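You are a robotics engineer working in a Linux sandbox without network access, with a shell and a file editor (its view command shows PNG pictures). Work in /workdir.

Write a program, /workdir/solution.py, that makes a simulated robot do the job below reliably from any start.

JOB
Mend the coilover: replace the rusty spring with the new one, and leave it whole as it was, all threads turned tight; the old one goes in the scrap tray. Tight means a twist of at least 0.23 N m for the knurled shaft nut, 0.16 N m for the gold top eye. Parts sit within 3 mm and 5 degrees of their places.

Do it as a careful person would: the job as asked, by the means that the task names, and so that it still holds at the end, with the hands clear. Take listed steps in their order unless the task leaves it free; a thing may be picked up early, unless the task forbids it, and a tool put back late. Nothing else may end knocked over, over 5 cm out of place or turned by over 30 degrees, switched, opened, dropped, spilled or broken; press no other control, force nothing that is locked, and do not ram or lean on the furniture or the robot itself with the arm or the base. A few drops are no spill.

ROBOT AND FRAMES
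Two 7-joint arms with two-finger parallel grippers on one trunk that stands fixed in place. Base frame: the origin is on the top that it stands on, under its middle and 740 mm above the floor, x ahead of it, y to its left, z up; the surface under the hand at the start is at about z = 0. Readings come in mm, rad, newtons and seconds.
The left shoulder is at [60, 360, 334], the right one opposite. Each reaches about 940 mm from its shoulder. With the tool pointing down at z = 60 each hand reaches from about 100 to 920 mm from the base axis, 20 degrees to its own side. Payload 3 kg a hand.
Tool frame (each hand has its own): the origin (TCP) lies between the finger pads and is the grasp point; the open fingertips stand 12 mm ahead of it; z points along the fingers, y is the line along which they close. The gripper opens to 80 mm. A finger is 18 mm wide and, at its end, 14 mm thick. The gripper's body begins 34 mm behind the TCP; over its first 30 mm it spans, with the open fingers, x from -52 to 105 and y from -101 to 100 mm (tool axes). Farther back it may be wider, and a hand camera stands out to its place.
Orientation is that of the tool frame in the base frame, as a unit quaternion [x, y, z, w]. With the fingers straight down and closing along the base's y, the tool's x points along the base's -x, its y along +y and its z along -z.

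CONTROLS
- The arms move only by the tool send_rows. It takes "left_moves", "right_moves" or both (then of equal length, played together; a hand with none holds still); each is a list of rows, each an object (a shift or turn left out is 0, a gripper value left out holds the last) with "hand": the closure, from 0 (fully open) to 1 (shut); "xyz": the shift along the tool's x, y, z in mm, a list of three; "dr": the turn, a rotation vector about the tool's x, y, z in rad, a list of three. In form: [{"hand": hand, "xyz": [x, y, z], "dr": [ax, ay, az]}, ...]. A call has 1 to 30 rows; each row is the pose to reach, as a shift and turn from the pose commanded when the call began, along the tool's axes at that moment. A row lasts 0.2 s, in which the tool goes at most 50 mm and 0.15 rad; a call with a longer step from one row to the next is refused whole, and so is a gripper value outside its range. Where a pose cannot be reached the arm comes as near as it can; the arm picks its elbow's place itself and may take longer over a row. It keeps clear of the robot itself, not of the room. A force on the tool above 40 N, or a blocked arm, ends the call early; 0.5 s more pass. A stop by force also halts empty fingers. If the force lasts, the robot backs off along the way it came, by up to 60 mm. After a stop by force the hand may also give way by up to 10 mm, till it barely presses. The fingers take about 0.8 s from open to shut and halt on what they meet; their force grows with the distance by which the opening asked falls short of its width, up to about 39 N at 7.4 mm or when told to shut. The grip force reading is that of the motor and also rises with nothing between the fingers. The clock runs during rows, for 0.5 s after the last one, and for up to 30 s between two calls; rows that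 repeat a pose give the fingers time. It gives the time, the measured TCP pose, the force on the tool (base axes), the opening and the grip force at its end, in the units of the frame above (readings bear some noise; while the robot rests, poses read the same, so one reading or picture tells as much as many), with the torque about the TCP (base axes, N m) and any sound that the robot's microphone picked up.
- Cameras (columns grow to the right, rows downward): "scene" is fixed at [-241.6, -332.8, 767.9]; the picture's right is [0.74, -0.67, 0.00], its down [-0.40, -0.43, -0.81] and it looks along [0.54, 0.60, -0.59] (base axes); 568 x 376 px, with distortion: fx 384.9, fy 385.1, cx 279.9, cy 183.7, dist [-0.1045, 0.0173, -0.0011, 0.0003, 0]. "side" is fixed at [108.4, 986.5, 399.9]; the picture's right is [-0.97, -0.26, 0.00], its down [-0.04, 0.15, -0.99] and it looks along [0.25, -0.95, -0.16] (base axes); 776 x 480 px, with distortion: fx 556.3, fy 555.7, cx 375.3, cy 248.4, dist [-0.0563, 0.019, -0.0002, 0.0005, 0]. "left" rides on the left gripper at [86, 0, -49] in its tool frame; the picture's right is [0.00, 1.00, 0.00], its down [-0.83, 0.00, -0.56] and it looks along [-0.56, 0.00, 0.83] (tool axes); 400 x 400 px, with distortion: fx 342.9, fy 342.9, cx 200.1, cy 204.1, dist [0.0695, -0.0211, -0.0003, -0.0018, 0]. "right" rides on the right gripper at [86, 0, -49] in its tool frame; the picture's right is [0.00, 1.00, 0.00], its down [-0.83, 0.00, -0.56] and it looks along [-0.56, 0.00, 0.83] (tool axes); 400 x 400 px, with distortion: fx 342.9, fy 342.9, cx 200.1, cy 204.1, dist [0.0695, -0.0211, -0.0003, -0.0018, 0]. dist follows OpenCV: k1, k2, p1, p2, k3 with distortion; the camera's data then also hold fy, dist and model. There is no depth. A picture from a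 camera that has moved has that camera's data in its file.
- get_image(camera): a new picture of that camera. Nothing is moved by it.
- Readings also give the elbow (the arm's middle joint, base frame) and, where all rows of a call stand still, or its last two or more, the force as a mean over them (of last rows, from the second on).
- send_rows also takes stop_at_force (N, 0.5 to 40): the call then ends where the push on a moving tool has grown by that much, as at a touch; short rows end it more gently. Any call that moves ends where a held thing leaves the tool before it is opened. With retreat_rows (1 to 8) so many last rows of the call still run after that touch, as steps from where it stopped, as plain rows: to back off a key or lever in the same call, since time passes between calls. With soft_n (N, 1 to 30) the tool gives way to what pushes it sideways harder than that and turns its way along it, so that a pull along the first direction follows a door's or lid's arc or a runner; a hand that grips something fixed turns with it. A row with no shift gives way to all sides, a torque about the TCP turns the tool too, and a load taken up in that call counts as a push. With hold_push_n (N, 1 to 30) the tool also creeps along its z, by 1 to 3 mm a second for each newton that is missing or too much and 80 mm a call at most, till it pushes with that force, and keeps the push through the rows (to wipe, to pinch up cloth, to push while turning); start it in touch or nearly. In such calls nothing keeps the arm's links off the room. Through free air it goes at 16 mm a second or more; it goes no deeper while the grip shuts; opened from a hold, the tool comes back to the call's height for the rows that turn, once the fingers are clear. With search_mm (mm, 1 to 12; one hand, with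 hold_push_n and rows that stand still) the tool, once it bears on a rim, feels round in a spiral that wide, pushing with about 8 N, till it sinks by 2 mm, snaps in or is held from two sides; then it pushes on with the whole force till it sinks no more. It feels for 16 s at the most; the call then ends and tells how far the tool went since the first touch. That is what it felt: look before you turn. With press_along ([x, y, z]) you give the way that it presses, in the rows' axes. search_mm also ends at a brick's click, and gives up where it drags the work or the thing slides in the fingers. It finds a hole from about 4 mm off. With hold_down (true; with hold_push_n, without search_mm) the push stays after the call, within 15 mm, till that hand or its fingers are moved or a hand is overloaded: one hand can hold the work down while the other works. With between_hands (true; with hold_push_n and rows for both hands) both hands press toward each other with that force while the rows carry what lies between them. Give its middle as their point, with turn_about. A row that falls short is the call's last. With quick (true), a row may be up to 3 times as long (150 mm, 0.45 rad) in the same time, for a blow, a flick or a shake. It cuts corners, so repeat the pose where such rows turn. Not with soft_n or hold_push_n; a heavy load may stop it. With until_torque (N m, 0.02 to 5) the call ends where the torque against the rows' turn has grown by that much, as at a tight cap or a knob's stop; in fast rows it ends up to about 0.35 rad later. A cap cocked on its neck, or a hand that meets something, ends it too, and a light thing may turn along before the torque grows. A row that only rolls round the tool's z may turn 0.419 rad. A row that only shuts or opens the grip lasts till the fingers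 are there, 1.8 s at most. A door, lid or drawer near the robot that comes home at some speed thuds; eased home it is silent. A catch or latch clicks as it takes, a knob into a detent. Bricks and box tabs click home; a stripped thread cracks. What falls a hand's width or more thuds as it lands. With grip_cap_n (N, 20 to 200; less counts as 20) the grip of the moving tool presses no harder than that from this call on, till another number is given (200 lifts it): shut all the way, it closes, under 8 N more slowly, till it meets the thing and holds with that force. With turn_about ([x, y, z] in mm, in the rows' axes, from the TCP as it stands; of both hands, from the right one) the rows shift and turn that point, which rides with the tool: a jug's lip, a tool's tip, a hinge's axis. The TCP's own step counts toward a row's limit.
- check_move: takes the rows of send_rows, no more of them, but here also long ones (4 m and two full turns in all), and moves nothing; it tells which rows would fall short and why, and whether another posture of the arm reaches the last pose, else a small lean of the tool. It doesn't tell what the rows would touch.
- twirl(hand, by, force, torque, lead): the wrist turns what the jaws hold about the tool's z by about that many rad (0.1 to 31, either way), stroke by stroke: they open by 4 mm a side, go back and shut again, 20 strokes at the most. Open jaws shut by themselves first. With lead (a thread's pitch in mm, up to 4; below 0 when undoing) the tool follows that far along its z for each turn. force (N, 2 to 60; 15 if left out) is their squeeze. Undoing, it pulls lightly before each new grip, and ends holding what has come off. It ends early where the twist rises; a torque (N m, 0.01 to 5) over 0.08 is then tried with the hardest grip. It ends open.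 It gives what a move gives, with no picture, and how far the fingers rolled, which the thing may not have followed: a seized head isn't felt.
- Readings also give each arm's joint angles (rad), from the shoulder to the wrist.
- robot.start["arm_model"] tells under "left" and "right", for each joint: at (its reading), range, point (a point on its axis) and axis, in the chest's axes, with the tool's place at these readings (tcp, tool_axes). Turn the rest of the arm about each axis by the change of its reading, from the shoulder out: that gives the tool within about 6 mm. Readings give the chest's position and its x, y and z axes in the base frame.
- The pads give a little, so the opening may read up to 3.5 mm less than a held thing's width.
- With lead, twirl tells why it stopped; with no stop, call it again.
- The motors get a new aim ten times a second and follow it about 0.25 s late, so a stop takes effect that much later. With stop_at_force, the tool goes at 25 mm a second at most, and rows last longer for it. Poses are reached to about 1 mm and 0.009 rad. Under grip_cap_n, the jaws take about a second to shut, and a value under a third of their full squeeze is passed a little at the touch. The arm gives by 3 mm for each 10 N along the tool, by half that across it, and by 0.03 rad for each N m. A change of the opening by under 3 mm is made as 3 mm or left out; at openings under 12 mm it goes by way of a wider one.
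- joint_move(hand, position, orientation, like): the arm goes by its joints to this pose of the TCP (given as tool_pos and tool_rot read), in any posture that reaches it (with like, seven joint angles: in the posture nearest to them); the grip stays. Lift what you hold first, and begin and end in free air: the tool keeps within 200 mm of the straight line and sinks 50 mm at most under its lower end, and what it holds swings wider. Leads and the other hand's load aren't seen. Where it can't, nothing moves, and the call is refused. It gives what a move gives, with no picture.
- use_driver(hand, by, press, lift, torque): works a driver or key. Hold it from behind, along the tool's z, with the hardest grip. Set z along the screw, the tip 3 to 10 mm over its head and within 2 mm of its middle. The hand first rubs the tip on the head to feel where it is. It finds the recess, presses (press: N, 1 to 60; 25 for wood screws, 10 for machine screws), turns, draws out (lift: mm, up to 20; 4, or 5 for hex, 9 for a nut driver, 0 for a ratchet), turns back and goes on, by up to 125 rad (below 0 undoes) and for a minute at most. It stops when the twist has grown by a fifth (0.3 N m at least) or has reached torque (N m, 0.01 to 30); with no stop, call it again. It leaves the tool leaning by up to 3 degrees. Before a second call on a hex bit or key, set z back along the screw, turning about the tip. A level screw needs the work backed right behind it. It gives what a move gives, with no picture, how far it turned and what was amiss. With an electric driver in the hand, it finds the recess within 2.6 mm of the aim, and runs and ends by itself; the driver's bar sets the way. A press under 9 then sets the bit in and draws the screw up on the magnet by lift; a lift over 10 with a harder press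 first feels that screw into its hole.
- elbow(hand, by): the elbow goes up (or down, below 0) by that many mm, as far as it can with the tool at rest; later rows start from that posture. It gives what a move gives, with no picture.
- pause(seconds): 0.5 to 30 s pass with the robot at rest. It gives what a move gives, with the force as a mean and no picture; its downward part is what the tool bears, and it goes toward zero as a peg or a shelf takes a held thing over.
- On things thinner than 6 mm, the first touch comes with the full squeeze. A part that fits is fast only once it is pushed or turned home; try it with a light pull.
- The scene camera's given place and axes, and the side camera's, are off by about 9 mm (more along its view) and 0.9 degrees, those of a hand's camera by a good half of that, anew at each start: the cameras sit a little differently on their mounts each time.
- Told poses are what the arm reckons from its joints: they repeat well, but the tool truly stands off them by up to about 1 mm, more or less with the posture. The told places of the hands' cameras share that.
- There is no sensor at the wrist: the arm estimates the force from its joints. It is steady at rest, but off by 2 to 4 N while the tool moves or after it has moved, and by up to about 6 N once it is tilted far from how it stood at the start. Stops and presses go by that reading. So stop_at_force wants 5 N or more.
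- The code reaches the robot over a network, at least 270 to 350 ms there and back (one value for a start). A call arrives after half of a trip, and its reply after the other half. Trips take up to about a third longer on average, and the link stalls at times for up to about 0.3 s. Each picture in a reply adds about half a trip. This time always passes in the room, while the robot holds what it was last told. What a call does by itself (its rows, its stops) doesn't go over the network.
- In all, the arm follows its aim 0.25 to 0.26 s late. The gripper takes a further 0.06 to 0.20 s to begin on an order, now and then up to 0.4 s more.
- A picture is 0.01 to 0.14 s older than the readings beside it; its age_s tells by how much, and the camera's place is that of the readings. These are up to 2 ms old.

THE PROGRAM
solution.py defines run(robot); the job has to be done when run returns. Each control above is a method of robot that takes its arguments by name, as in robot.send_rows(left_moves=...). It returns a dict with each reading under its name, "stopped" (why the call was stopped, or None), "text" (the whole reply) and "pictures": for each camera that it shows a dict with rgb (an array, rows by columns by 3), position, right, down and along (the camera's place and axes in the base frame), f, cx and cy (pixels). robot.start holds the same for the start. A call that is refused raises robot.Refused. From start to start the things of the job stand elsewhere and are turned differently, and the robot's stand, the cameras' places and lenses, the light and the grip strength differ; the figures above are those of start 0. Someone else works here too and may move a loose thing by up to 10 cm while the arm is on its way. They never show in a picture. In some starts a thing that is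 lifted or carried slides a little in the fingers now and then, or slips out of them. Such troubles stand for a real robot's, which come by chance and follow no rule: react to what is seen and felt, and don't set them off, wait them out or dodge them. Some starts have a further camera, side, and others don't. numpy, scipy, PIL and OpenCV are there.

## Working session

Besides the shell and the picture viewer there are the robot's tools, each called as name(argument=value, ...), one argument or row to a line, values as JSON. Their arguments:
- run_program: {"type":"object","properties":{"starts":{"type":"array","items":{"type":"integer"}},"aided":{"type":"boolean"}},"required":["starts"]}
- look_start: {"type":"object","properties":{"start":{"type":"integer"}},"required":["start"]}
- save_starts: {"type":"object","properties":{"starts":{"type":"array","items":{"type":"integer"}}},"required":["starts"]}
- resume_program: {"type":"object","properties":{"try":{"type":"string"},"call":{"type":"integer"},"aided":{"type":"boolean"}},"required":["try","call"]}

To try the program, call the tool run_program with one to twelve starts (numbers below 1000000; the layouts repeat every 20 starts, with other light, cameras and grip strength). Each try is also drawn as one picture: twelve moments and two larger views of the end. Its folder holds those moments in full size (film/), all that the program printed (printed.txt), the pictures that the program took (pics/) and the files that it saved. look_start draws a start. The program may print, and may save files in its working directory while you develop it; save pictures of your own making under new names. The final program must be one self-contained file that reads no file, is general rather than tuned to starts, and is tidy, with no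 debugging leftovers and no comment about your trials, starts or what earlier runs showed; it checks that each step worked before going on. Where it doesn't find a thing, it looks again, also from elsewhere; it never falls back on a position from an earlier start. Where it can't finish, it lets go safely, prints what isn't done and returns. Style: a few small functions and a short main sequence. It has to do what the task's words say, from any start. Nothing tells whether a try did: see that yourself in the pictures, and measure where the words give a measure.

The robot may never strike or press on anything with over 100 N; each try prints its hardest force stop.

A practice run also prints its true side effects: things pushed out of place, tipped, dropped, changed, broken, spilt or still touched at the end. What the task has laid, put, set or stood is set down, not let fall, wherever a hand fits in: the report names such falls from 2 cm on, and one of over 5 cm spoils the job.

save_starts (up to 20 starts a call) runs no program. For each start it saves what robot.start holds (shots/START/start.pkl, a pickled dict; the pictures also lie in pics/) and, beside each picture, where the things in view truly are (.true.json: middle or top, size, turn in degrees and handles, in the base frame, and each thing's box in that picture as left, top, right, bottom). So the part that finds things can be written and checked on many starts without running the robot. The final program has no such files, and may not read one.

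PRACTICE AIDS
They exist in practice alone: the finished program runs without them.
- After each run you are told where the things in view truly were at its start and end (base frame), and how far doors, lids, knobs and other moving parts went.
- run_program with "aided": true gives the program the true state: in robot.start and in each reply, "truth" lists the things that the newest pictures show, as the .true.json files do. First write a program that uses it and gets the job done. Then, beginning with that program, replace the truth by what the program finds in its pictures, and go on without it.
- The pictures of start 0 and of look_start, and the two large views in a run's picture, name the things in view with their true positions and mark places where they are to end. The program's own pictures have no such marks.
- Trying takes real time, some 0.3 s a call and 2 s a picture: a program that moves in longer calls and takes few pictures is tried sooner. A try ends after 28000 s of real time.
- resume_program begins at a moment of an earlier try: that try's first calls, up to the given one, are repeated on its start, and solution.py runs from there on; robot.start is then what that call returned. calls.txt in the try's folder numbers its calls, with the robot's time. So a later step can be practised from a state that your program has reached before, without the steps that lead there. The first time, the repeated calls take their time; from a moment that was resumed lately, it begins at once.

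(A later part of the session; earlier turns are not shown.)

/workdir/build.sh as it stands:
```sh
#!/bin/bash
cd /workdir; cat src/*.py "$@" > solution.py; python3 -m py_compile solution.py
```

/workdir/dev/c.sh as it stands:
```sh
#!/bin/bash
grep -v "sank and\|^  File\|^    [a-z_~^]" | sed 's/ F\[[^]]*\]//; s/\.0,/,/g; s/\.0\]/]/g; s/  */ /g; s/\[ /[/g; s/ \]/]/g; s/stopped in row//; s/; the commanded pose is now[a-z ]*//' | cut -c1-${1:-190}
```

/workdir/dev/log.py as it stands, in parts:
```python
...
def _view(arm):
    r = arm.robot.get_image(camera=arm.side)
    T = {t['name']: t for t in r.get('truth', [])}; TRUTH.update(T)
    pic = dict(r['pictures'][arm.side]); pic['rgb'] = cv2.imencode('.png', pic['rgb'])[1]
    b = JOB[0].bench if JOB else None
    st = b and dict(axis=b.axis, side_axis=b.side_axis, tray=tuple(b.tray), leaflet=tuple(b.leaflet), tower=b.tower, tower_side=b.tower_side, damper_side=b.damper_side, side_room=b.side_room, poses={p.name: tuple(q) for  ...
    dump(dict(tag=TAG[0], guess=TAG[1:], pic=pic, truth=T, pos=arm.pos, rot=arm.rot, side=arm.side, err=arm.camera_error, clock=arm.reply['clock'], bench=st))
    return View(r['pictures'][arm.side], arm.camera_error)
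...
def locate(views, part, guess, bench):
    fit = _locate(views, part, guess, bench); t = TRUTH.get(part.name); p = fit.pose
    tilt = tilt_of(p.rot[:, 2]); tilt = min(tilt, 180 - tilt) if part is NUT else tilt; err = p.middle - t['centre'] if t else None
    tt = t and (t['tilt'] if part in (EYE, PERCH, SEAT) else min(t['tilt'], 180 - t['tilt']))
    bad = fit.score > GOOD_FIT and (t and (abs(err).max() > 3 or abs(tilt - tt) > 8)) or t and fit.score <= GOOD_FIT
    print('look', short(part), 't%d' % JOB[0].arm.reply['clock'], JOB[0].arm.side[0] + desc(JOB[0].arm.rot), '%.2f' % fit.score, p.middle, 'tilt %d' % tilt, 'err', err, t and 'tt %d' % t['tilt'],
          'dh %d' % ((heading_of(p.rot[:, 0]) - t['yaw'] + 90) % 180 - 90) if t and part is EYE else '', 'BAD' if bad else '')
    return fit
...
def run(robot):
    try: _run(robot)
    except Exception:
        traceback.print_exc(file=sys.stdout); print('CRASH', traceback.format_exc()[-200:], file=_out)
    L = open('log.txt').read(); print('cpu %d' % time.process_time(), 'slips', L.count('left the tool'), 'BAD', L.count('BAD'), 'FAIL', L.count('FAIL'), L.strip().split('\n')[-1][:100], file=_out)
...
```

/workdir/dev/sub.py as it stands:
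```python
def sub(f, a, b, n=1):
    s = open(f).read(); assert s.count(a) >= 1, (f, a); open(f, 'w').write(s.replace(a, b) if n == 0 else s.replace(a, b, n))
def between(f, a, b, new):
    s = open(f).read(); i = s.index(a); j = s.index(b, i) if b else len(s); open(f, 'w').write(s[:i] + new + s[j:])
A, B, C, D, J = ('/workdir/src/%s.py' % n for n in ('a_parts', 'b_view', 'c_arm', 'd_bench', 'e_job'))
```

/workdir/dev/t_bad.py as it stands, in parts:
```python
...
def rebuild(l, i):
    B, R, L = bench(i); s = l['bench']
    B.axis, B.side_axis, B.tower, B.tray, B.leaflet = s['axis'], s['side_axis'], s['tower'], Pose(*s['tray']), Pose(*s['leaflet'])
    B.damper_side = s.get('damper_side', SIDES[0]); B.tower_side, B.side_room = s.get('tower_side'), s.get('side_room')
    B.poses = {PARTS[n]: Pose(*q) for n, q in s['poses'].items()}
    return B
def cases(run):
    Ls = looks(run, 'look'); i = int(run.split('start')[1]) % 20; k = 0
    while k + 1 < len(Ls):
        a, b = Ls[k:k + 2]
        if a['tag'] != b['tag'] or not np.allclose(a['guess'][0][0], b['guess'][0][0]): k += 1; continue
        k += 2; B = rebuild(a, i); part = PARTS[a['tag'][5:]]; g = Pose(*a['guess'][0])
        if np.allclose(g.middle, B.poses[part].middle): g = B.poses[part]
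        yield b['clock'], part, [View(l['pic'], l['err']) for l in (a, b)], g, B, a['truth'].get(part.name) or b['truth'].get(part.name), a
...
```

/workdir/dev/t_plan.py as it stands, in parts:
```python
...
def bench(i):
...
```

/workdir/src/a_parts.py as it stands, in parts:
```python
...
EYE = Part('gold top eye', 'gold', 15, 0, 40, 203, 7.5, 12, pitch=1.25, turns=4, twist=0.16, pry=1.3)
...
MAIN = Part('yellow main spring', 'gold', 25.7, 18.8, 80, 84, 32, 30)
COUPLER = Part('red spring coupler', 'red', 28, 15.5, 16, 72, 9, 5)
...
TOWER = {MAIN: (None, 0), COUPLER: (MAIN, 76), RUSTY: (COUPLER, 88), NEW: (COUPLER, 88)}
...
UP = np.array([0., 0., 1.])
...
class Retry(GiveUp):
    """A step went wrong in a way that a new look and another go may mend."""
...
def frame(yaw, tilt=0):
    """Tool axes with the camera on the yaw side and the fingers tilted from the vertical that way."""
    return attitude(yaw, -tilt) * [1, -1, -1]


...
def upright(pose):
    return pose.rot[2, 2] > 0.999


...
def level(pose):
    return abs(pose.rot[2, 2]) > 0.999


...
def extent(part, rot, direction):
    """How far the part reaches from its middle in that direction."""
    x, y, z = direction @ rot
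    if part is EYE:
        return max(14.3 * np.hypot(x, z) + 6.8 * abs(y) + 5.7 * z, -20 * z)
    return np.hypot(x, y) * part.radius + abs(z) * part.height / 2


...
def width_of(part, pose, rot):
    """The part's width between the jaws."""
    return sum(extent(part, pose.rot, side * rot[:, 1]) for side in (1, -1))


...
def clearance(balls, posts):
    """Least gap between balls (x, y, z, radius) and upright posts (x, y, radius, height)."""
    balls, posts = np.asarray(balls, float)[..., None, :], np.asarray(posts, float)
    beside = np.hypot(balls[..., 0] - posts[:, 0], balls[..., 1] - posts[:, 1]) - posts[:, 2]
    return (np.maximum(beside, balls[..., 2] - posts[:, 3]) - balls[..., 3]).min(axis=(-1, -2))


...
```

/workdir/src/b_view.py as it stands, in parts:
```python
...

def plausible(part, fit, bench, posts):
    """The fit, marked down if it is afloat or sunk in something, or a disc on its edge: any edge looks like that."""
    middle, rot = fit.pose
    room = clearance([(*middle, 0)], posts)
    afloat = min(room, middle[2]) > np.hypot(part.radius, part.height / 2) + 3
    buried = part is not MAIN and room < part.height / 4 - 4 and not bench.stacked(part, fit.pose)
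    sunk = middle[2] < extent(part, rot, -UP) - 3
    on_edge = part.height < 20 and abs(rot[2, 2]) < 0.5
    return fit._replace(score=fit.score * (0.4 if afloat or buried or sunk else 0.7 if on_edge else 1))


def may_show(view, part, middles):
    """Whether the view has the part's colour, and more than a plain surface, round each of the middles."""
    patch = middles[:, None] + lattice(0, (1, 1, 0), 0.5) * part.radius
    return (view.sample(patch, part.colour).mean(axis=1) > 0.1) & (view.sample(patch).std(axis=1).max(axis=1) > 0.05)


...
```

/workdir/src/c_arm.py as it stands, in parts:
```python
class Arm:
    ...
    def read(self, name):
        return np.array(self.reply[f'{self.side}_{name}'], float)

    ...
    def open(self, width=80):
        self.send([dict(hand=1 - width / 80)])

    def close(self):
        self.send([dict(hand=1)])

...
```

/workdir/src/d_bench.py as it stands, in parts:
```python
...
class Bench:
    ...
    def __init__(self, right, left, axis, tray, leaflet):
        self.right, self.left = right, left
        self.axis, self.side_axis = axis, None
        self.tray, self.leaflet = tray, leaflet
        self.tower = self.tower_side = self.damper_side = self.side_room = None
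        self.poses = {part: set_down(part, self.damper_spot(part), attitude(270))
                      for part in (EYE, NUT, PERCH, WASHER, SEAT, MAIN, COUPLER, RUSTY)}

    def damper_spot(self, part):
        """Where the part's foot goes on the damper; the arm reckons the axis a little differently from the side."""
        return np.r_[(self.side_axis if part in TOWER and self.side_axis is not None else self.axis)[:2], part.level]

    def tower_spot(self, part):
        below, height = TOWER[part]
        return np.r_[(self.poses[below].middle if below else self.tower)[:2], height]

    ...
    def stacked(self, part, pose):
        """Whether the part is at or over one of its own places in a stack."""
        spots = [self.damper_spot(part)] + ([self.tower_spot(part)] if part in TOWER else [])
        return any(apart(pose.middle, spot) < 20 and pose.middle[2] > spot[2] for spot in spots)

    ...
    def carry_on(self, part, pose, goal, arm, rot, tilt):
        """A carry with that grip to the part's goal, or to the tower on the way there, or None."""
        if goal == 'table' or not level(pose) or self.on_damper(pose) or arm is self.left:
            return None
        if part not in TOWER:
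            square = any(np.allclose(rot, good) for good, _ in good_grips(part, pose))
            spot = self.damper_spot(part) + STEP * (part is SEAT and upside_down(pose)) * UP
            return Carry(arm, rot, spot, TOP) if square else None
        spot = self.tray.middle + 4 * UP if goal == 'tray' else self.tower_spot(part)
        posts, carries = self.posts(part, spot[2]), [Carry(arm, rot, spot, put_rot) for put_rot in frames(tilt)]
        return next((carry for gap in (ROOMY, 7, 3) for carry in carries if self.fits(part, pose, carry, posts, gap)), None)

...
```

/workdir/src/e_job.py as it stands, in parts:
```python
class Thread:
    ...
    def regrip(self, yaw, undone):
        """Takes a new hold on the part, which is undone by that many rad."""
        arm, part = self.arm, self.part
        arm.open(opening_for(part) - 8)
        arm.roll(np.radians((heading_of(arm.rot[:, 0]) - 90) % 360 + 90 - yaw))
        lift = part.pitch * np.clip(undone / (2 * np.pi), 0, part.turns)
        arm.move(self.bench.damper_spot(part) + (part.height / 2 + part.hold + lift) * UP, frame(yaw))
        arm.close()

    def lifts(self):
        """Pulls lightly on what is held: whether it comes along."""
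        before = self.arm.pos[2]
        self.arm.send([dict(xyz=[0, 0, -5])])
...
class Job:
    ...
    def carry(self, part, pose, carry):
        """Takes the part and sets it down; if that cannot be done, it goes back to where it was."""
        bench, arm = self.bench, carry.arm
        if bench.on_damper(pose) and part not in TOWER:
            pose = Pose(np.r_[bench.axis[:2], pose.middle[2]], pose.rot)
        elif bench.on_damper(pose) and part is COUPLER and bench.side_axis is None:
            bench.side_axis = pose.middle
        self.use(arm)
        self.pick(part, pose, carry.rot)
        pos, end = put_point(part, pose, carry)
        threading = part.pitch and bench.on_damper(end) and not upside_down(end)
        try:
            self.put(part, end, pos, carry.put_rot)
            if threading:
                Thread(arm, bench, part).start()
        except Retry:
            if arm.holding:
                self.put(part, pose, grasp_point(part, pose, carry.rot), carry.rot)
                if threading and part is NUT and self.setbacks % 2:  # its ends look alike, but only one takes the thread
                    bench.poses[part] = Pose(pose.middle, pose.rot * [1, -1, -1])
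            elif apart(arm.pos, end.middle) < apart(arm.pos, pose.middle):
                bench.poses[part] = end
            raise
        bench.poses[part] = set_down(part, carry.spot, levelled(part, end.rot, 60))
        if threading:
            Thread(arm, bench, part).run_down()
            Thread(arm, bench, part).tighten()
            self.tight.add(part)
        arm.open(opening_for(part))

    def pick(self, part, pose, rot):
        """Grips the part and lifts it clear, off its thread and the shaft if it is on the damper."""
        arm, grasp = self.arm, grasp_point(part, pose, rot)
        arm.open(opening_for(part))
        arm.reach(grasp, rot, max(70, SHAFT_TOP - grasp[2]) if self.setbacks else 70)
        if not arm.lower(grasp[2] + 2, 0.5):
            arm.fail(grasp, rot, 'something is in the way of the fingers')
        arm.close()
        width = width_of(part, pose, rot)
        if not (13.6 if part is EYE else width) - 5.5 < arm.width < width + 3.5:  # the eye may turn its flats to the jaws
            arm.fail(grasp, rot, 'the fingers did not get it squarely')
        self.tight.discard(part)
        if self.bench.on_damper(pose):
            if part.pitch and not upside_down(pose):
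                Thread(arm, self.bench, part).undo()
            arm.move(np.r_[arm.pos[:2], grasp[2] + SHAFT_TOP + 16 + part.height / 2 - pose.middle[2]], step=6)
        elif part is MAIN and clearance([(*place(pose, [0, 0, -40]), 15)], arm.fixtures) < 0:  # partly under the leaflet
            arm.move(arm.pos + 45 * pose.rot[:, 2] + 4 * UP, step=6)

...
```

```bash
cd /workdir; for r in 042_start234 042_start254 043_start262 043_start268 043_start269 043_start274; do echo == $r; grep -B4 -A1 "start RAISED" runs/$r/log.txt | dev/c.sh 130 | head -6 | cut -c1-120; grep -A5 "plan eye table" runs/$r/log.txt | grep "put\|look" | head -2 | dev/c.sh 120; done
```

```text
== 042_start234
look eye t1662 r15/0 0.34 [161.7 22. 24.2] tilt 0 err [0.7 2. 4.2] tt 0 dh 0 BAD
 plan eye damper () r165/0 > [267.7 20.2 203.] 270/0
 pick t1686 r165/0 [161.8 22.3 31.8] w13.6 [([161, 22, 20], 165, 0)] dev 26 34
 put t1696 r270/0 [267.2 19.3 241.2] w13.6 [([268, 20, 230], -90, 18)] dev 0 2
 start RAISED the thread did not catch t1699 r180/0 [268. 19.9 245.9] w13.6 M 0.11 [([270, 20, 235], -180, 18)] axis [26
 put t1707 r165/0 [161.7 22.3 33.2] w13.6 [([164, 22, 22], 165, 18)] dev 19 24
 put t225 r165/0 [160.4 20.3 27.] w13.6 [([161, 20, 20], 165, 0)] dev 43 59
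look eye t243 r75/0 0.45 [161.7 20.9 24.2] tilt 0 err [0.7 0.9 4.2] tt 0 dh -7 BAD
== 042_start254
look eye t1663 r30/0 0.52 [158.3 100. 20.] tilt 0 err [-1.7 0. 0.] tt 0 dh 0 
 plan eye damper () r153/0 > [267.8 19.9 203.] 270/0
 pick t1690 r154/0 [158. 100. 27.4] w13.8 [([160, 99, 20], 154, 0)] dev 1 1
 put t1699 r270/0 [268.1 20.7 236.7] w13.8 [([268, 20, 230], -90, 18)] dev 7 26
 start RAISED the thread did not catch t1702 r180/0 [268.2 19.9 241.1] w13.8 M -0.03 [([268, 20, 234], -180, 17)] axis [
 put t1710 r154/0 [157.8 100.8 29.4] w13.8 [([157, 101, 22], 154, 18)] dev 1 1
 put t225 r165/0 [161.3 20.2 27.3] w13.8 [([163, 20, 20], 165, 0)] dev 14 17
look eye t244 r75/0 0.40 [160.9 19.6 20.] tilt 0 err [-2.1 -0.4 0.] tt 0 dh -16 
== 043_start262
look eye t1541 r60/0 0.42 [258. -43.5 20.] tilt 0 err [-2. -3.5 0.] tt 0 dh 8 BAD
 plan eye damper () r205/0 > [368.2 -30.3 203.] 270/0
 pick t1559 r205/0 [258.4 -45. 27.9] w13.7 [([261, -44, 20], -154, 1)] dev 4 5
 put t1567 r270/0 [368.2 -30.4 235.9] w13.7 [([368, -26, 228], -89, 1)] dev 3 10
 start RAISED the thread did not catch t1570 r180/0 [368.2 -30.8 239.9] w13.7 M 0.19 [([372, -31, 232], -179, 1)] axis [
 put t1578 r205/0 [258.2 -44. 27.8] w13.7 [([261, -43, 20], -154, 1)] dev 1 0
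 put t232 r195/0 [260.2 -40. 27.7] w13.7 [([260, -40, 20], -164, 0)] dev 6 6
look eye t250 r45/0 0.39 [259.2 -42.4 20.] tilt 0 err [-0.8 -2.4 0.] tt 0 dh 4 
== 043_start268
look eye t1434 r90/0 0.55 [200.3 138.5 20.] tilt 0 err [-0.7 -0.5 0.] tt 0 dh -1 
 plan eye damper () r193/0 > [318.1 119.9 203.] 270/0
 pick t1455 r193/0 [200.4 136.9 28.1] w13.7 [([201, 137, 20], -167, 1)] dev 3 6
 put t1464 r270/0 [318.9 120.1 237.] w13.7 [([318, 120, 229], -90, 13)] dev 0 0
 start RAISED the thread did not catch t1467 r180/0 [318.3 119.3 241.1] w13.7 M -0.07 [([318, 120, 233], 180, 13)] axis 
 put t1475 r193/0 [202.1 138.9 29.5] w13.7 [([202, 139, 22], -167, 13)] dev 3 6
 put t232 r195/0 [200.5 139.1 27.1] w13.7 [([201, 139, 20], -165, 0)] dev 3 6
look eye t251 r90/0 0.56 [200.1 138.3 20.] tilt 0 err [-0.9 -0.7 0.] tt 0 dh -1 
== 043_start269
look eye t1415 r60/0 0.48 [220.1 141.5 20.] tilt 0 err [-0.9 1.5 0.] tt 0 dh -6 
 plan eye damper () r279/0 > [317.9 70.3 203.] 270/0
 pick t1432 r279/0 [219.6 142.6 27.7] w13.7 [([220, 139, 20], -82, 1)] dev 0 0
 put t1439 r270/0 [316.8 70.1 235.6] w13.7 [([317, 67, 228], -91, 1)] dev 1 0
 start RAISED the thread did not catch t1442 r180/0 [317.3 70.6 240.6] w13.7 M 0.08 [([314, 70, 233], 179, 1)] axis [317
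 put t1452 r279/0 [221.4 141.4 27.5] w13.7 [([222, 138, 20], -82, 0)] dev 4 7
 put t219 r284/0 [220.5 140.3 28.] w13.7 [([221, 140, 20], -75, 0)] dev 28 62
look eye t231 r75/0 0.45 [220.4 141.2 20.] tilt 0 err [-0.6 1.2 0.] tt 0 dh -7 
== 043_start274
look eye t1475 r120/0 0.44 [360.1 -121.5 20.] tilt 0 err [2.1 0.5 0.] tt 0 dh -6 
 plan eye damper () r173/0 > [268.3 20.4 203.] 270/0
 pick t1489 r173/0 [360.8 -122.3 27.7] w13.7 [([359, -122, 20], 172, 1)] dev 12 13
 put t1499 r270/0 [268.1 20.7 237.8] w13.7 [([268, 18, 229], -90, 7)] dev 3 14
 start RAISED the thread did not catch t1502 r180/0 [268.6 20. 242.1] w13.7 M 0.08 [([266, 20, 234], 180, 7)] axis [268.
 put t1511 r173/0 [361. -121.2 30.] w13.7 [([358, -121, 20], 173, 2)] dev 17 20
 put t237 r180/0 [359.3 -120.9 27.5] w13.7 [([359, -122, 20], 180, 0)] dev 3 3
look eye t256 r120/0 0.46 [360.2 -121.2 20.] tilt 0 err [2.2 0.8 0.] tt 0 dh -6 
```

```bash
cd /workdir && python3 - <<'E'
exec(open('dev/sub.py').read())
between(B, "def plausible(", "def may_show(", '''def plausible(part, fit, bench, posts):
    """The fit, marked down if it is afloat or sunk in something, or a disc on its edge: any edge looks like that."""
    middle, rot = fit.pose
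    room, foot = clearance([(*middle, 0)], posts), middle[2] - extent(part, rot, -UP)
    afloat = min(room - np.hypot(part.radius, part.height / 2), foot)
    sunk = foot < -3 or (part is not MAIN and room < part.height / 4 - 4 and not bench.stacked(part, fit.pose))
    on_edge = part.height < 20 and abs(rot[2, 2]) < 0.5
    return fit._replace(score=fit.score * min(0.4 if sunk else 0.7 if on_edge else 1, np.interp(afloat, (2, 10), (1, 0.4))))


''')
sub(D, "self.axis, self.side_axis = axis, None", "self.axis, self.side_error = axis, np.zeros(3)")
sub(D, "        return np.r_[(self.side_axis if part in TOWER and self.side_axis is not None else self.axis)[:2], part.level]",
       "        return self.axis + self.side_error * (part in TOWER) + part.level * UP")
sub(D, "the arm reckons the axis a little differently from the side", "from the side, things are seen a little off their places")
sub(D, "if goal == 'tray' else self.tower_spot(part)", "if goal == 'tray' else self.tower_spot(part) - self.side_error")
sub(J, """part is COUPLER and bench.side_axis is None:
            bench.side_axis = pose.middle""", """part is COUPLER and not bench.side_error.any():
            bench.side_error = (pose.middle - bench.axis) * (1 - UP)""")
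sub(J, """        width = width_of(part, pose, rot)
        if not (13.6 if part is EYE else width) - 5.5 < arm.width < width + 3.5:  # the eye may turn its flats to the jaws""",
"""        width = width_of(part, pose, rot)
        least = width if level(pose) and part is not EYE else min(width, 14)  # it may turn a narrower side to the jaws
        if not least - 5.5 < arm.width < width + 3.5:""")
sub(J, """frame(yaw))
        arm.close()

    def lifts""", """frame(yaw))
        arm.close()
        if not arm.holding:
            raise Retry('it has come off the shaft')

    def lifts""")
sub('dev/log.py', 'side_axis=b.side_axis', 'side_error=b.side_error')
sub('dev/t_bad.py', "B.axis, B.side_axis, B.tower, B.tray, B.leaflet = s['axis'], s['side_axis'],", "B.axis, B.side_error, B.tower, B.tray, B.leaflet = s['axis'], s.get('side_error', np.zeros(3)),")
E
grep -n "side_axis\|axis\[2\]" src/*.py; cd dev; cat > t_all.py <<'E'
from t_bad import *
from multiprocessing import Pool
def work(run):
    o = []; n = 0
    for clock, part, W, g, B, t, a in cases(run):
        if not t or (np.linalg.norm(g.middle - t['centre']) < 3.5 and upright(g) and t['tilt'] < 2) or a['rot'][2, 2] > -.5 and t['tilt'] < 2: continue
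        n += 1
        if n > 16: break
        f = locate(W, part, g, B); e = f.pose.middle - t['centre']
        o.append('%s%.2f%s' % (part.name.split()[-1][:2], f.score, '' if np.linalg.norm(e) < 4 else '(%d:%d,z%d)' % (clock, np.linalg.norm(e), e[2])))
    return run[8:] + ' ' + ' '.join(o)
if __name__ == '__main__':
    with Pool(2) as p: print('\n'.join(p.map(work, [r for pat in sys.argv[1:] for r in sorted(glob.glob('../runs/' + pat))], 1)))
E
export OMP_NUM_THREADS=1; time python3 t_all.py '043_start266' '043_start274' 042_start245 042_start234 042_start240 '039*'
```

```text
src/a_parts.py:96:    return np.degrees(np.arccos(np.clip(axis[2], -1, 1)))
043_start266 sp0.61 pe0.57 sp0.59 sp0.00(1015:241,z49) sp0.53 sp0.59 sp0.51 sp0.55 sp0.53 sp0.57 sp0.58 sp0.54 sp0.49 sp0.66 sp0.68 sp0.66
043_start274 sp0.68 ey0.41 ey0.60 ey0.62 ey0.71 ey0.65 ey0.59 ey0.58
042_start245 ey0.14(225:163,z1) ey0.51 nu0.27(444:280,z8) nu0.59 ey0.39 ey0.41 ey0.44 ey0.47 ey0.43 ey0.47 ey0.53 ey0.44(2073:4,z4) ey0.50 ey0.48 ey0.40(2117:16,z11) ey0.48
042_start234 sp0.67 nu0.70 ey0.42 ey0.32
042_start240 sp0.60
039_start202 
039_start206 nu0.89 wa0.75 sp0.68 sp0.66 sp0.00(1144:307,z57) sp0.02(1306:232,z37) sp0.58 sp0.57 sp0.53 sp0.54 sp0.55 sp0.55 sp0.51 sp0.61 sp0.51 sp0.61
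039_start208 ey0.49(195:6,z-6) ey0.53 nu0.85 pe0.54 wa0.77 se0.21(770:42,z26) se0.89 se0.89 sp0.73
039_start211 nu0.89 pe0.49(488:5,z-4) pe0.56 wa0.66 wa0.65 wa0.69 se0.14(776:33,z0) se0.91 se0.93 sp0.66 sp0.68 sp0.70 sp0.69 wa0.68 wa0.62 pe0.60
039_start213 ey0.55 ey0.54 ey0.58 nu0.87 wa0.11(684:498,z25) wa0.07(707:450,z105) wa0.09(724:504,z81) wa0.06(740:455,z24) wa0.08(768:453,z25) wa0.08(785:450,z88) wa0.10(800:469,z24) wa0.11(826:500,z26) wa0.06(843:453,z25)
039_start214 
real	1m7.774s
user	2m9.132s
sys	0m1.948s
```

```bash
cd /workdir && ./build.sh dev/log.py
```

```text
(no output)
```

run_program(
  starts=[280,283,284,285,286,287,290,291,294,295,297,298],
  aided=true,
)

```text
start 280: the program ran to its end; ended at 1872 s after 901 calls; force stops 1, the hardest at 40 N; side effects: none; picture: runs/044_start280/film.png
truly, at the start (base frame, mm): new spring middle [198.0, 177.0, 13.0], turned 117.0 degrees; red spring coupler middle [318.0, 170.0, 80.0], turned -90.0 degrees; yellow main spring middle [318.0, 170.0, 124.0], turned -90.0 degrees; white spring seat middle [318.0, 170.0, 166.0], turned -90.0 degrees; bronze thrust washer middle [318.0, 170.0, 176.0], turned -90.0 degrees; black top perch middle [318.0, 170.0, 186.0], turned -90.0 degrees; knurled shaft nut middle [318.0, 170.0, 197.0], turned -90.0 degrees; gold top eye middle [318.0, 170.0, 223.0], turned -90.0 degrees; rusty spring middle [318.0, 170.0, 63.0], turned -90.0 degrees; scrap top [322.0, -40.0, 4.0], turned -92.0 degrees; leaflet middle [598.0, 228.0, 133.0], turned -93.0 degrees
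truly, at the end (base frame, mm): new spring middle [318.0, 170.0, 63.0], turned 26.0 degrees; red spring coupler middle [318.0, 170.0, 80.0], turned -90.0 degrees; yellow main spring middle [318.0, 170.0, 124.0], turned -91.0 degrees; white spring seat middle [318.0, 170.0, 166.0], turned -91.0 degrees; bronze thrust washer middle [318.0, 170.0, 176.0], turned -87.0 degrees; black top perch middle [318.0, 170.0, 186.0], turned -92.0 degrees; knurled shaft nut middle [318.0, 170.0, 197.0], turned -105.0 degrees; gold top eye middle [318.0, 170.0, 223.0], turned -91.0 degrees; rusty spring middle [327.0, -39.0, 17.0], turned -105.0 degrees; scrap top [322.0, -40.0, 4.0], turned -92.0 degrees; leaflet middle [598.0, 228.0, 133.0], turned -93.0 degrees; scrap tray middle [322.0, -40.0, 14.0], turned -92.0 degrees
cpu 102 slips 2 BAD 1 FAIL 0 The coilover is mended.

start 283: the program ran to its end; ended at 1868 s after 872 calls; force stops 1, the hardest at 40 N; side effects: none; picture: runs/044_start283/film.png
truly, at the start (base frame, mm): new spring middle [220.0, 307.0, 13.0], turned 61.0 degrees; red spring coupler middle [268.0, 170.0, 80.0], turned -90.0 degrees; yellow main spring middle [268.0, 170.0, 124.0], turned -90.0 degrees; white spring seat middle [268.0, 170.0, 166.0], turned -90.0 degrees; bronze thrust washer middle [268.0, 170.0, 176.0], turned -90.0 degrees; black top perch middle [268.0, 170.0, 186.0], turned -90.0 degrees; knurled shaft nut middle [268.0, 170.0, 197.0], turned -90.0 degrees; gold top eye middle [268.0, 170.0, 223.0], turned -90.0 degrees; rusty spring middle [268.0, 170.0, 63.0], turned -90.0 degrees; scrap top [457.0, -21.0, 4.0], turned -118.0 degrees; leaflet middle [546.0, 388.0, 133.0], turned -95.0 degrees
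truly, at the end (base frame, mm): new spring middle [268.0, 170.0, 63.0], turned -118.0 degrees; red spring coupler middle [268.0, 170.0, 80.0], turned -100.0 degrees; yellow main spring middle [268.0, 171.0, 124.0], turned -90.0 degrees; white spring seat middle [268.0, 170.0, 166.0], turned 133.0 degrees; bronze thrust washer middle [268.0, 170.0, 176.0], turned -93.0 degrees; black top perch middle [268.0, 170.0, 186.0], turned -94.0 degrees; knurled shaft nut middle [268.0, 170.0, 197.0], turned -96.0 degrees; gold top eye middle [268.0, 170.0, 223.0], turned -92.0 degrees; rusty spring middle [461.0, -16.0, 17.0], turned -60.0 degrees; scrap top [457.0, -21.0, 4.0], turned -118.0 degrees
cpu 96 slips 1 BAD 0 FAIL 1 The coilover is mended.

start 284: the program ran to its end; ended at 1560 s after 782 calls; force stops 0; side effects: none; picture: runs/044_start284/film.png
truly, at the start (base frame, mm): new spring middle [360.0, 290.0, 13.0], turned -143.0 degrees; red spring coupler middle [368.0, 70.0, 80.0], turned -90.0 degrees; yellow main spring middle [368.0, 70.0, 124.0], turned -90.0 degrees; white spring seat middle [368.0, 70.0, 166.0], turned -90.0 degrees; bronze thrust washer middle [368.0, 70.0, 176.0], turned -90.0 degrees; black top perch middle [368.0, 70.0, 186.0], turned -90.0 degrees; knurled shaft nut middle [368.0, 70.0, 197.0], turned -90.0 degrees; gold top eye middle [368.0, 70.0, 223.0], turned -90.0 degrees; rusty spring middle [368.0, 70.0, 63.0], turned -90.0 degrees; scrap top [469.0, -258.0, 4.0], turned -65.0 degrees; leaflet middle [575.0, 350.0, 133.0], turned -103.0 degrees
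truly, at the end (base frame, mm): new spring middle [368.0, 70.0, 63.0], turned -143.0 degrees; red spring coupler middle [368.0, 70.0, 80.0], turned -90.0 degrees; yellow main spring middle [368.0, 70.0, 124.0], turned -89.0 degrees; white spring seat middle [368.0, 70.0, 166.0], turned -107.0 degrees; bronze thrust washer middle [368.0, 70.0, 176.0], turned -92.0 degrees; black top perch middle [368.0, 70.0, 186.0], turned -93.0 degrees; knurled shaft nut middle [368.0, 70.0, 197.0], turned -98.0 degrees; gold top eye middle [368.0, 70.0, 223.0], turned -93.0 degrees; rusty spring middle [472.0, -255.0, 17.0], turned -120.0 degrees
cpu 67 slips 0 BAD 0 FAIL 0 The coilover is mended.

start 285: the program ran to its end; ended at 1816 s after 878 calls; force stops 1, the hardest at 40 N; side effects: none; picture: runs/044_start285/film.png
truly, at the start (base frame, mm): new spring middle [329.0, 255.0, 13.0], turned -34.0 degrees; red spring coupler middle [368.0, 120.0, 80.0], turned -90.0 degrees; yellow main spring middle [368.0, 120.0, 124.0], turned -90.0 degrees; white spring seat middle [368.0, 120.0, 166.0], turned -90.0 degrees; bronze thrust washer middle [368.0, 120.0, 176.0], turned -90.0 degrees; black top perch middle [368.0, 120.0, 186.0], turned -90.0 degrees; knurled shaft nut middle [368.0, 120.0, 197.0], turned -90.0 degrees; gold top eye middle [368.0, 120.0, 223.0], turned -90.0 degrees; rusty spring middle [368.0, 120.0, 63.0], turned -90.0 degrees; scrap top [438.0, -118.0, 4.0], turned -54.0 degrees; leaflet middle [546.0, 400.0, 133.0], turned -90.0 degrees; scrap tray middle [438.0, -118.0, 14.0], turned -54.0 degrees
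truly, at the end (base frame, mm): new spring middle [368.0, 120.0, 63.0], turned -32.0 degrees; red spring coupler middle [368.0, 120.0, 80.0], turned -82.0 degrees; yellow main spring middle [369.0, 120.0, 124.0], turned -169.0 degrees; white spring seat middle [368.0, 120.0, 166.0], turned -106.0 degrees; bronze thrust washer middle [368.0, 120.0, 176.0], turned -152.0 degrees; black top perch middle [368.0, 120.0, 186.0], turned -101.0 degrees; knurled shaft nut middle [368.0, 120.0, 197.0], turned -96.0 degrees; gold top eye middle [368.0, 120.0, 223.0], turned -92.0 degrees; rusty spring middle [446.0, -114.0, 17.0], turned -180.0 degrees; leaflet middle [546.0, 400.0, 133.0], turned -90.0 degrees; scrap tray middle [438.0, -118.0, 14.0], turned -54.0 degrees
cpu 97 slips 1 BAD 3 FAIL 1 The coilover is mended.

start 286: the program ran to its end; ended at 2052 s after 1073 calls; force stops 0; side effects: none; picture: runs/044_start286/film.png
truly, at the start (base frame, mm): new spring middle [293.0, 332.0, 13.0], turned -109.0 degrees; red spring coupler middle [318.0, 170.0, 80.0], turned -90.0 degrees; yellow main spring middle [318.0, 170.0, 124.0], turned -90.0 degrees; white spring seat middle [318.0, 170.0, 166.0], turned -90.0 degrees; bronze thrust washer middle [318.0, 170.0, 176.0], turned -90.0 degrees; black top perch middle [318.0, 170.0, 186.0], turned -90.0 degrees; knurled shaft nut middle [318.0, 170.0, 197.0], turned -90.0 degrees; gold top eye middle [318.0, 170.0, 223.0], turned -90.0 degrees; rusty spring middle [318.0, 170.0, 63.0], turned -90.0 degrees; scrap top [271.0, -97.0, 4.0], turned -82.0 degrees
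truly, at the end (base frame, mm): new spring middle [184.0, 357.0, 13.0], turned -110.0 degrees; red spring coupler middle [180.0, 162.0, 84.0], turned -91.0 degrees; yellow main spring middle [180.0, 162.0, 40.0], turned 165.0 degrees; white spring seat middle [496.0, -88.0, 6.0], turned -100.0 degrees; bronze thrust washer middle [539.0, -40.0, 4.0], turned -115.0 degrees; black top perch middle [399.0, -119.0, 6.0], turned -150.0 degrees; knurled shaft nut middle [460.0, -39.0, 5.0], turned -60.0 degrees; gold top eye middle [380.0, 21.0, 20.0], turned -29.0 degrees; rusty spring middle [276.0, -93.0, 17.0], turned -135.0 degrees; scrap tray middle [271.0, -97.0, 14.0], turned -82.0 degrees; leaflet middle [570.0, 284.0, 133.0], turned -95.0 degrees
cpu 195 slips 3 BAD 5 FAIL 9 Not done: the new spring did not get to the damper.

start 287: the program ran to its end; ended at 1720 s after 844 calls; force stops 0; side effects: none; picture: runs/044_start287/film.png
truly, at the start (base frame, mm): new spring middle [320.0, 423.0, 13.0], turned 24.0 degrees; red spring coupler middle [368.0, 220.0, 80.0], turned -90.0 degrees; yellow main spring middle [368.0, 220.0, 124.0], turned -90.0 degrees; white spring seat middle [368.0, 220.0, 166.0], turned -90.0 degrees; bronze thrust washer middle [368.0, 220.0, 176.0], turned -90.0 degrees; black top perch middle [368.0, 220.0, 186.0], turned -90.0 degrees; knurled shaft nut middle [368.0, 220.0, 197.0], turned -90.0 degrees; gold top eye middle [368.0, 220.0, 223.0], turned -90.0 degrees; rusty spring middle [368.0, 220.0, 63.0], turned -90.0 degrees; scrap top [429.0, -75.0, 4.0], turned -118.0 degrees
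truly, at the end (base frame, mm): new spring middle [368.0, 220.0, 63.0], turned -141.0 degrees; red spring coupler middle [368.0, 220.0, 80.0], turned -92.0 degrees; yellow main spring middle [368.0, 219.0, 124.0], turned -85.0 degrees; white spring seat middle [369.0, 220.0, 166.0], turned -91.0 degrees; bronze thrust washer middle [368.0, 220.0, 176.0], turned -93.0 degrees; black top perch middle [368.0, 220.0, 186.0], turned -108.0 degrees; knurled shaft nut middle [368.0, 220.0, 197.0], turned -96.0 degrees; gold top eye middle [368.0, 220.0, 223.0], turned -91.0 degrees; rusty spring middle [435.0, -73.0, 17.0], turned -75.0 degrees; scrap top [429.0, -75.0, 4.0], turned -118.0 degrees; leaflet middle [573.0, 277.0, 133.0], turned -76.0 degrees
cpu 82 slips 2 BAD 0 FAIL 1 The coilover is mended.

start 290: the program ran to its end; ended at 1503 s after 775 calls; force stops 1, the hardest at 40 N; side effects: none; picture: runs/044_start290/film.png
truly, at the start (base frame, mm): new spring middle [161.0, 217.0, 13.0], turned -167.0 degrees; red spring coupler middle [268.0, 120.0, 80.0], turned -90.0 degrees; yellow main spring middle [268.0, 120.0, 124.0], turned -90.0 degrees; white spring seat middle [268.0, 120.0, 166.0], turned -90.0 degrees; black top perch middle [268.0, 120.0, 186.0], turned -90.0 degrees; knurled shaft nut middle [268.0, 120.0, 197.0], turned -90.0 degrees; gold top eye middle [268.0, 120.0, 223.0], turned -90.0 degrees; rusty spring middle [268.0, 120.0, 63.0], turned -90.0 degrees; scrap top [251.0, -237.0, 4.0], turned -104.0 degrees; leaflet middle [537.0, 322.0, 133.0], turned -86.0 degrees
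truly, at the end (base frame, mm): new spring middle [268.0, 120.0, 63.0], turned -79.0 degrees; red spring coupler middle [268.0, 120.0, 80.0], turned -88.0 degrees; yellow main spring middle [268.0, 121.0, 124.0], turned -90.0 degrees; white spring seat middle [268.0, 120.0, 166.0], turned -92.0 degrees; black top perch middle [268.0, 119.0, 186.0], turned -93.0 degrees; knurled shaft nut middle [268.0, 120.0, 197.0], turned -104.0 degrees; gold top eye middle [268.0, 120.0, 223.0], turned -92.0 degrees; rusty spring middle [257.0, -235.0, 17.0], turned -74.0 degrees; scrap top [251.0, -237.0, 4.0], turned -104.0 degrees; leaflet middle [537.0, 322.0, 133.0], turned -86.0 degrees
cpu 73 slips 0 BAD 1 FAIL 0 The coilover is mended.

start 291: the program ran to its end; ended at 1713 s after 840 calls; force stops 0; side effects: none; picture: runs/044_start291/film.png
truly, at the start (base frame, mm): new spring middle [282.0, 338.0, 13.0], turned -160.0 degrees; red spring coupler middle [368.0, 120.0, 80.0], turned -90.0 degrees; yellow main spring middle [368.0, 120.0, 124.0], turned -90.0 degrees; white spring seat middle [368.0, 120.0, 166.0], turned -90.0 degrees; bronze thrust washer middle [368.0, 120.0, 176.0], turned -90.0 degrees; black top perch middle [368.0, 120.0, 186.0], turned -90.0 degrees; knurled shaft nut middle [368.0, 120.0, 197.0], turned -90.0 degrees; gold top eye middle [368.0, 120.0, 223.0], turned -90.0 degrees; rusty spring middle [368.0, 120.0, 63.0], turned -90.0 degrees; scrap top [363.0, -121.0, 4.0], turned -114.0 degrees
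truly, at the end (base frame, mm): new spring middle [368.0, 120.0, 63.0], turned 18.0 degrees; red spring coupler middle [368.0, 120.0, 80.0], turned -83.0 degrees; yellow main spring middle [368.0, 121.0, 124.0], turned -91.0 degrees; white spring seat middle [368.0, 120.0, 166.0], turned 103.0 degrees; bronze thrust washer middle [368.0, 120.0, 176.0], turned -94.0 degrees; black top perch middle [368.0, 120.0, 186.0], turned -79.0 degrees; knurled shaft nut middle [368.0, 120.0, 197.0], turned -98.0 degrees; gold top eye middle [368.0, 120.0, 223.0], turned -91.0 degrees; rusty spring middle [366.0, -119.0, 17.0], turned -60.0 degrees; scrap top [363.0, -121.0, 4.0], turned -114.0 degrees; leaflet middle [554.0, 213.0, 133.0], turned -81.0 degrees; scrap tray middle [363.0, -121.0, 14.0], turned -114.0 degrees
cpu 71 slips 1 BAD 0 FAIL 1 The coilover is mended.

start 294: the program ran to its end; ended at 1925 s after 922 calls; force stops 1, the hardest at 50 N; side effects: none; picture: runs/044_start294/film.png
truly, at the start (base frame, mm): new spring middle [195.0, 152.0, 13.0], turned 146.0 degrees; red spring coupler middle [268.0, 20.0, 80.0], turned -90.0 degrees; yellow main spring middle [268.0, 20.0, 124.0], turned -90.0 degrees; white spring seat middle [268.0, 20.0, 166.0], turned -90.0 degrees; bronze thrust washer middle [268.0, 20.0, 176.0], turned -90.0 degrees; black top perch middle [268.0, 20.0, 186.0], turned -90.0 degrees; knurled shaft nut middle [268.0, 20.0, 197.0], turned -90.0 degrees; gold top eye middle [268.0, 20.0, 223.0], turned -90.0 degrees; rusty spring middle [268.0, 20.0, 63.0], turned -90.0 degrees; scrap top [443.0, -282.0, 4.0], turned -106.0 degrees; leaflet middle [492.0, 84.0, 133.0], turned -78.0 degrees
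truly, at the end (base frame, mm): new spring middle [268.0, 20.0, 63.0], turned 111.0 degrees; red spring coupler middle [268.0, 20.0, 80.0], turned -93.0 degrees; yellow main spring middle [269.0, 20.0, 124.0], turned -82.0 degrees; white spring seat middle [268.0, 20.0, 166.0], turned -91.0 degrees; bronze thrust washer middle [268.0, 20.0, 176.0], turned -93.0 degrees; black top perch middle [268.0, 20.0, 186.0], turned -92.0 degrees; knurled shaft nut middle [268.0, 20.0, 197.0], turned -108.0 degrees; gold top eye middle [268.0, 20.0, 223.0], turned -91.0 degrees; rusty spring middle [447.0, -283.0, 17.0], turned 49.0 degrees; scrap top [443.0, -282.0, 4.0], turned -106.0 degrees; leaflet middle [492.0, 84.0, 133.0], turned -78.0 degrees
cpu 133 slips 3 BAD 4 FAIL 0 The coilover is mended.

start 295: the program ran to its end; ended at 1671 s after 787 calls; force stops 0; side effects: none; picture: runs/044_start295/film.png
truly, at the start (base frame, mm): new spring middle [211.0, 135.0, 13.0], turned -122.0 degrees; red spring coupler middle [318.0, 70.0, 80.0], turned -90.0 degrees; yellow main spring middle [318.0, 70.0, 124.0], turned -90.0 degrees; white spring seat middle [318.0, 70.0, 166.0], turned -90.0 degrees; bronze thrust washer middle [318.0, 70.0, 176.0], turned -90.0 degrees; black top perch middle [318.0, 70.0, 186.0], turned -90.0 degrees; knurled shaft nut middle [318.0, 70.0, 197.0], turned -90.0 degrees; gold top eye middle [318.0, 70.0, 223.0], turned -90.0 degrees; rusty spring middle [318.0, 70.0, 63.0], turned -90.0 degrees; scrap top [407.0, -167.0, 4.0], turned -123.0 degrees; leaflet middle [601.0, 277.0, 133.0], turned -97.0 degrees
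truly, at the end (base frame, mm): new spring middle [318.0, 70.0, 63.0], turned -153.0 degrees; red spring coupler middle [318.0, 70.0, 80.0], turned -95.0 degrees; yellow main spring middle [318.0, 71.0, 124.0], turned -91.0 degrees; white spring seat middle [318.0, 70.0, 166.0], turned -93.0 degrees; bronze thrust washer middle [318.0, 70.0, 176.0], turned -93.0 degrees; black top perch middle [318.0, 71.0, 186.0], turned -92.0 degrees; knurled shaft nut middle [318.0, 70.0, 197.0], turned -102.0 degrees; gold top eye middle [318.0, 70.0, 223.0], turned -92.0 degrees; rusty spring middle [408.0, -168.0, 17.0], turned -45.0 degrees; scrap top [407.0, -167.0, 4.0], turned -123.0 degrees
cpu 77 slips 0 BAD 1 FAIL 1 The coilover is mended.

start 297: the program ran to its end; ended at 1654 s after 801 calls; force stops 1, the hardest at 40 N; side effects: none; picture: runs/044_start297/film.png
truly, at the start (base frame, mm): new spring middle [330.0, 176.0, 13.0], turned -46.0 degrees; red spring coupler middle [368.0, 70.0, 80.0], turned -90.0 degrees; yellow main spring middle [368.0, 70.0, 124.0], turned -90.0 degrees; white spring seat middle [368.0, 70.0, 166.0], turned -90.0 degrees; bronze thrust washer middle [368.0, 70.0, 176.0], turned -90.0 degrees; black top perch middle [368.0, 70.0, 186.0], turned -90.0 degrees; knurled shaft nut middle [368.0, 70.0, 197.0], turned -90.0 degrees; gold top eye middle [368.0, 70.0, 223.0], turned -90.0 degrees; rusty spring middle [368.0, 70.0, 63.0], turned -90.0 degrees; scrap top [449.0, -212.0, 4.0], turned -72.0 degrees; leaflet middle [533.0, 245.0, 133.0], turned -83.0 degrees
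truly, at the end (base frame, mm): new spring middle [368.0, 70.0, 63.0], turned -47.0 degrees; red spring coupler middle [368.0, 70.0, 80.0], turned -90.0 degrees; yellow main spring middle [368.0, 70.0, 124.0], turned -90.0 degrees; white spring seat middle [368.0, 69.0, 166.0], turned -91.0 degrees; bronze thrust washer middle [368.0, 70.0, 176.0], turned -102.0 degrees; black top perch middle [368.0, 70.0, 186.0], turned -57.0 degrees; knurled shaft nut middle [368.0, 70.0, 197.0], turned -97.0 degrees; gold top eye middle [368.0, 70.0, 223.0], turned -92.0 degrees; rusty spring middle [454.0, -212.0, 17.0], turned -135.0 degrees; scrap top [449.0, -212.0, 4.0], turned -72.0 degrees; leaflet middle [533.0, 245.0, 133.0], turned -83.0 degrees
cpu 68 slips 1 BAD 0 FAIL 0 The coilover is mended.

start 298: the program ran to its end; ended at 1565 s after 782 calls; force stops 0; side effects: none; picture: runs/044_start298/film.png
truly, at the start (base frame, mm): new spring middle [410.0, 192.0, 13.0], turned 36.0 degrees; red spring coupler middle [368.0, 70.0, 80.0], turned -90.0 degrees; yellow main spring middle [368.0, 70.0, 124.0], turned -90.0 degrees; white spring seat middle [368.0, 70.0, 166.0], turned -90.0 degrees; bronze thrust washer middle [368.0, 70.0, 176.0], turned -90.0 degrees; black top perch middle [368.0, 70.0, 186.0], turned -90.0 degrees; knurled shaft nut middle [368.0, 70.0, 197.0], turned -90.0 degrees; gold top eye middle [368.0, 70.0, 223.0], turned -90.0 degrees; rusty spring middle [368.0, 70.0, 63.0], turned -90.0 degrees; scrap top [485.0, -212.0, 4.0], turned -107.0 degrees; scrap tray middle [485.0, -212.0, 14.0], turned -107.0 degrees; leaflet middle [642.0, 110.0, 133.0], turned -99.0 degrees
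truly, at the end (base frame, mm): new spring middle [368.0, 70.0, 63.0], turned 19.0 degrees; red spring coupler middle [368.0, 70.0, 80.0], turned -90.0 degrees; yellow main spring middle [367.0, 71.0, 124.0], turned -90.0 degrees; white spring seat middle [368.0, 70.0, 166.0], turned -91.0 degrees; bronze thrust washer middle [368.0, 71.0, 176.0], turned -92.0 degrees; black top perch middle [368.0, 70.0, 186.0], turned -78.0 degrees; knurled shaft nut middle [368.0, 70.0, 197.0], turned -95.0 degrees; gold top eye middle [368.0, 70.0, 223.0], turned -137.0 degrees; rusty spring middle [494.0, -210.0, 17.0], turned -45.0 degrees; scrap top [485.0, -212.0, 4.0], turned -107.0 degrees; leaflet middle [642.0, 110.0, 133.0], turned -99.0 degrees
cpu 65 slips 0 BAD 4 FAIL 0 The coilover is mended.
```

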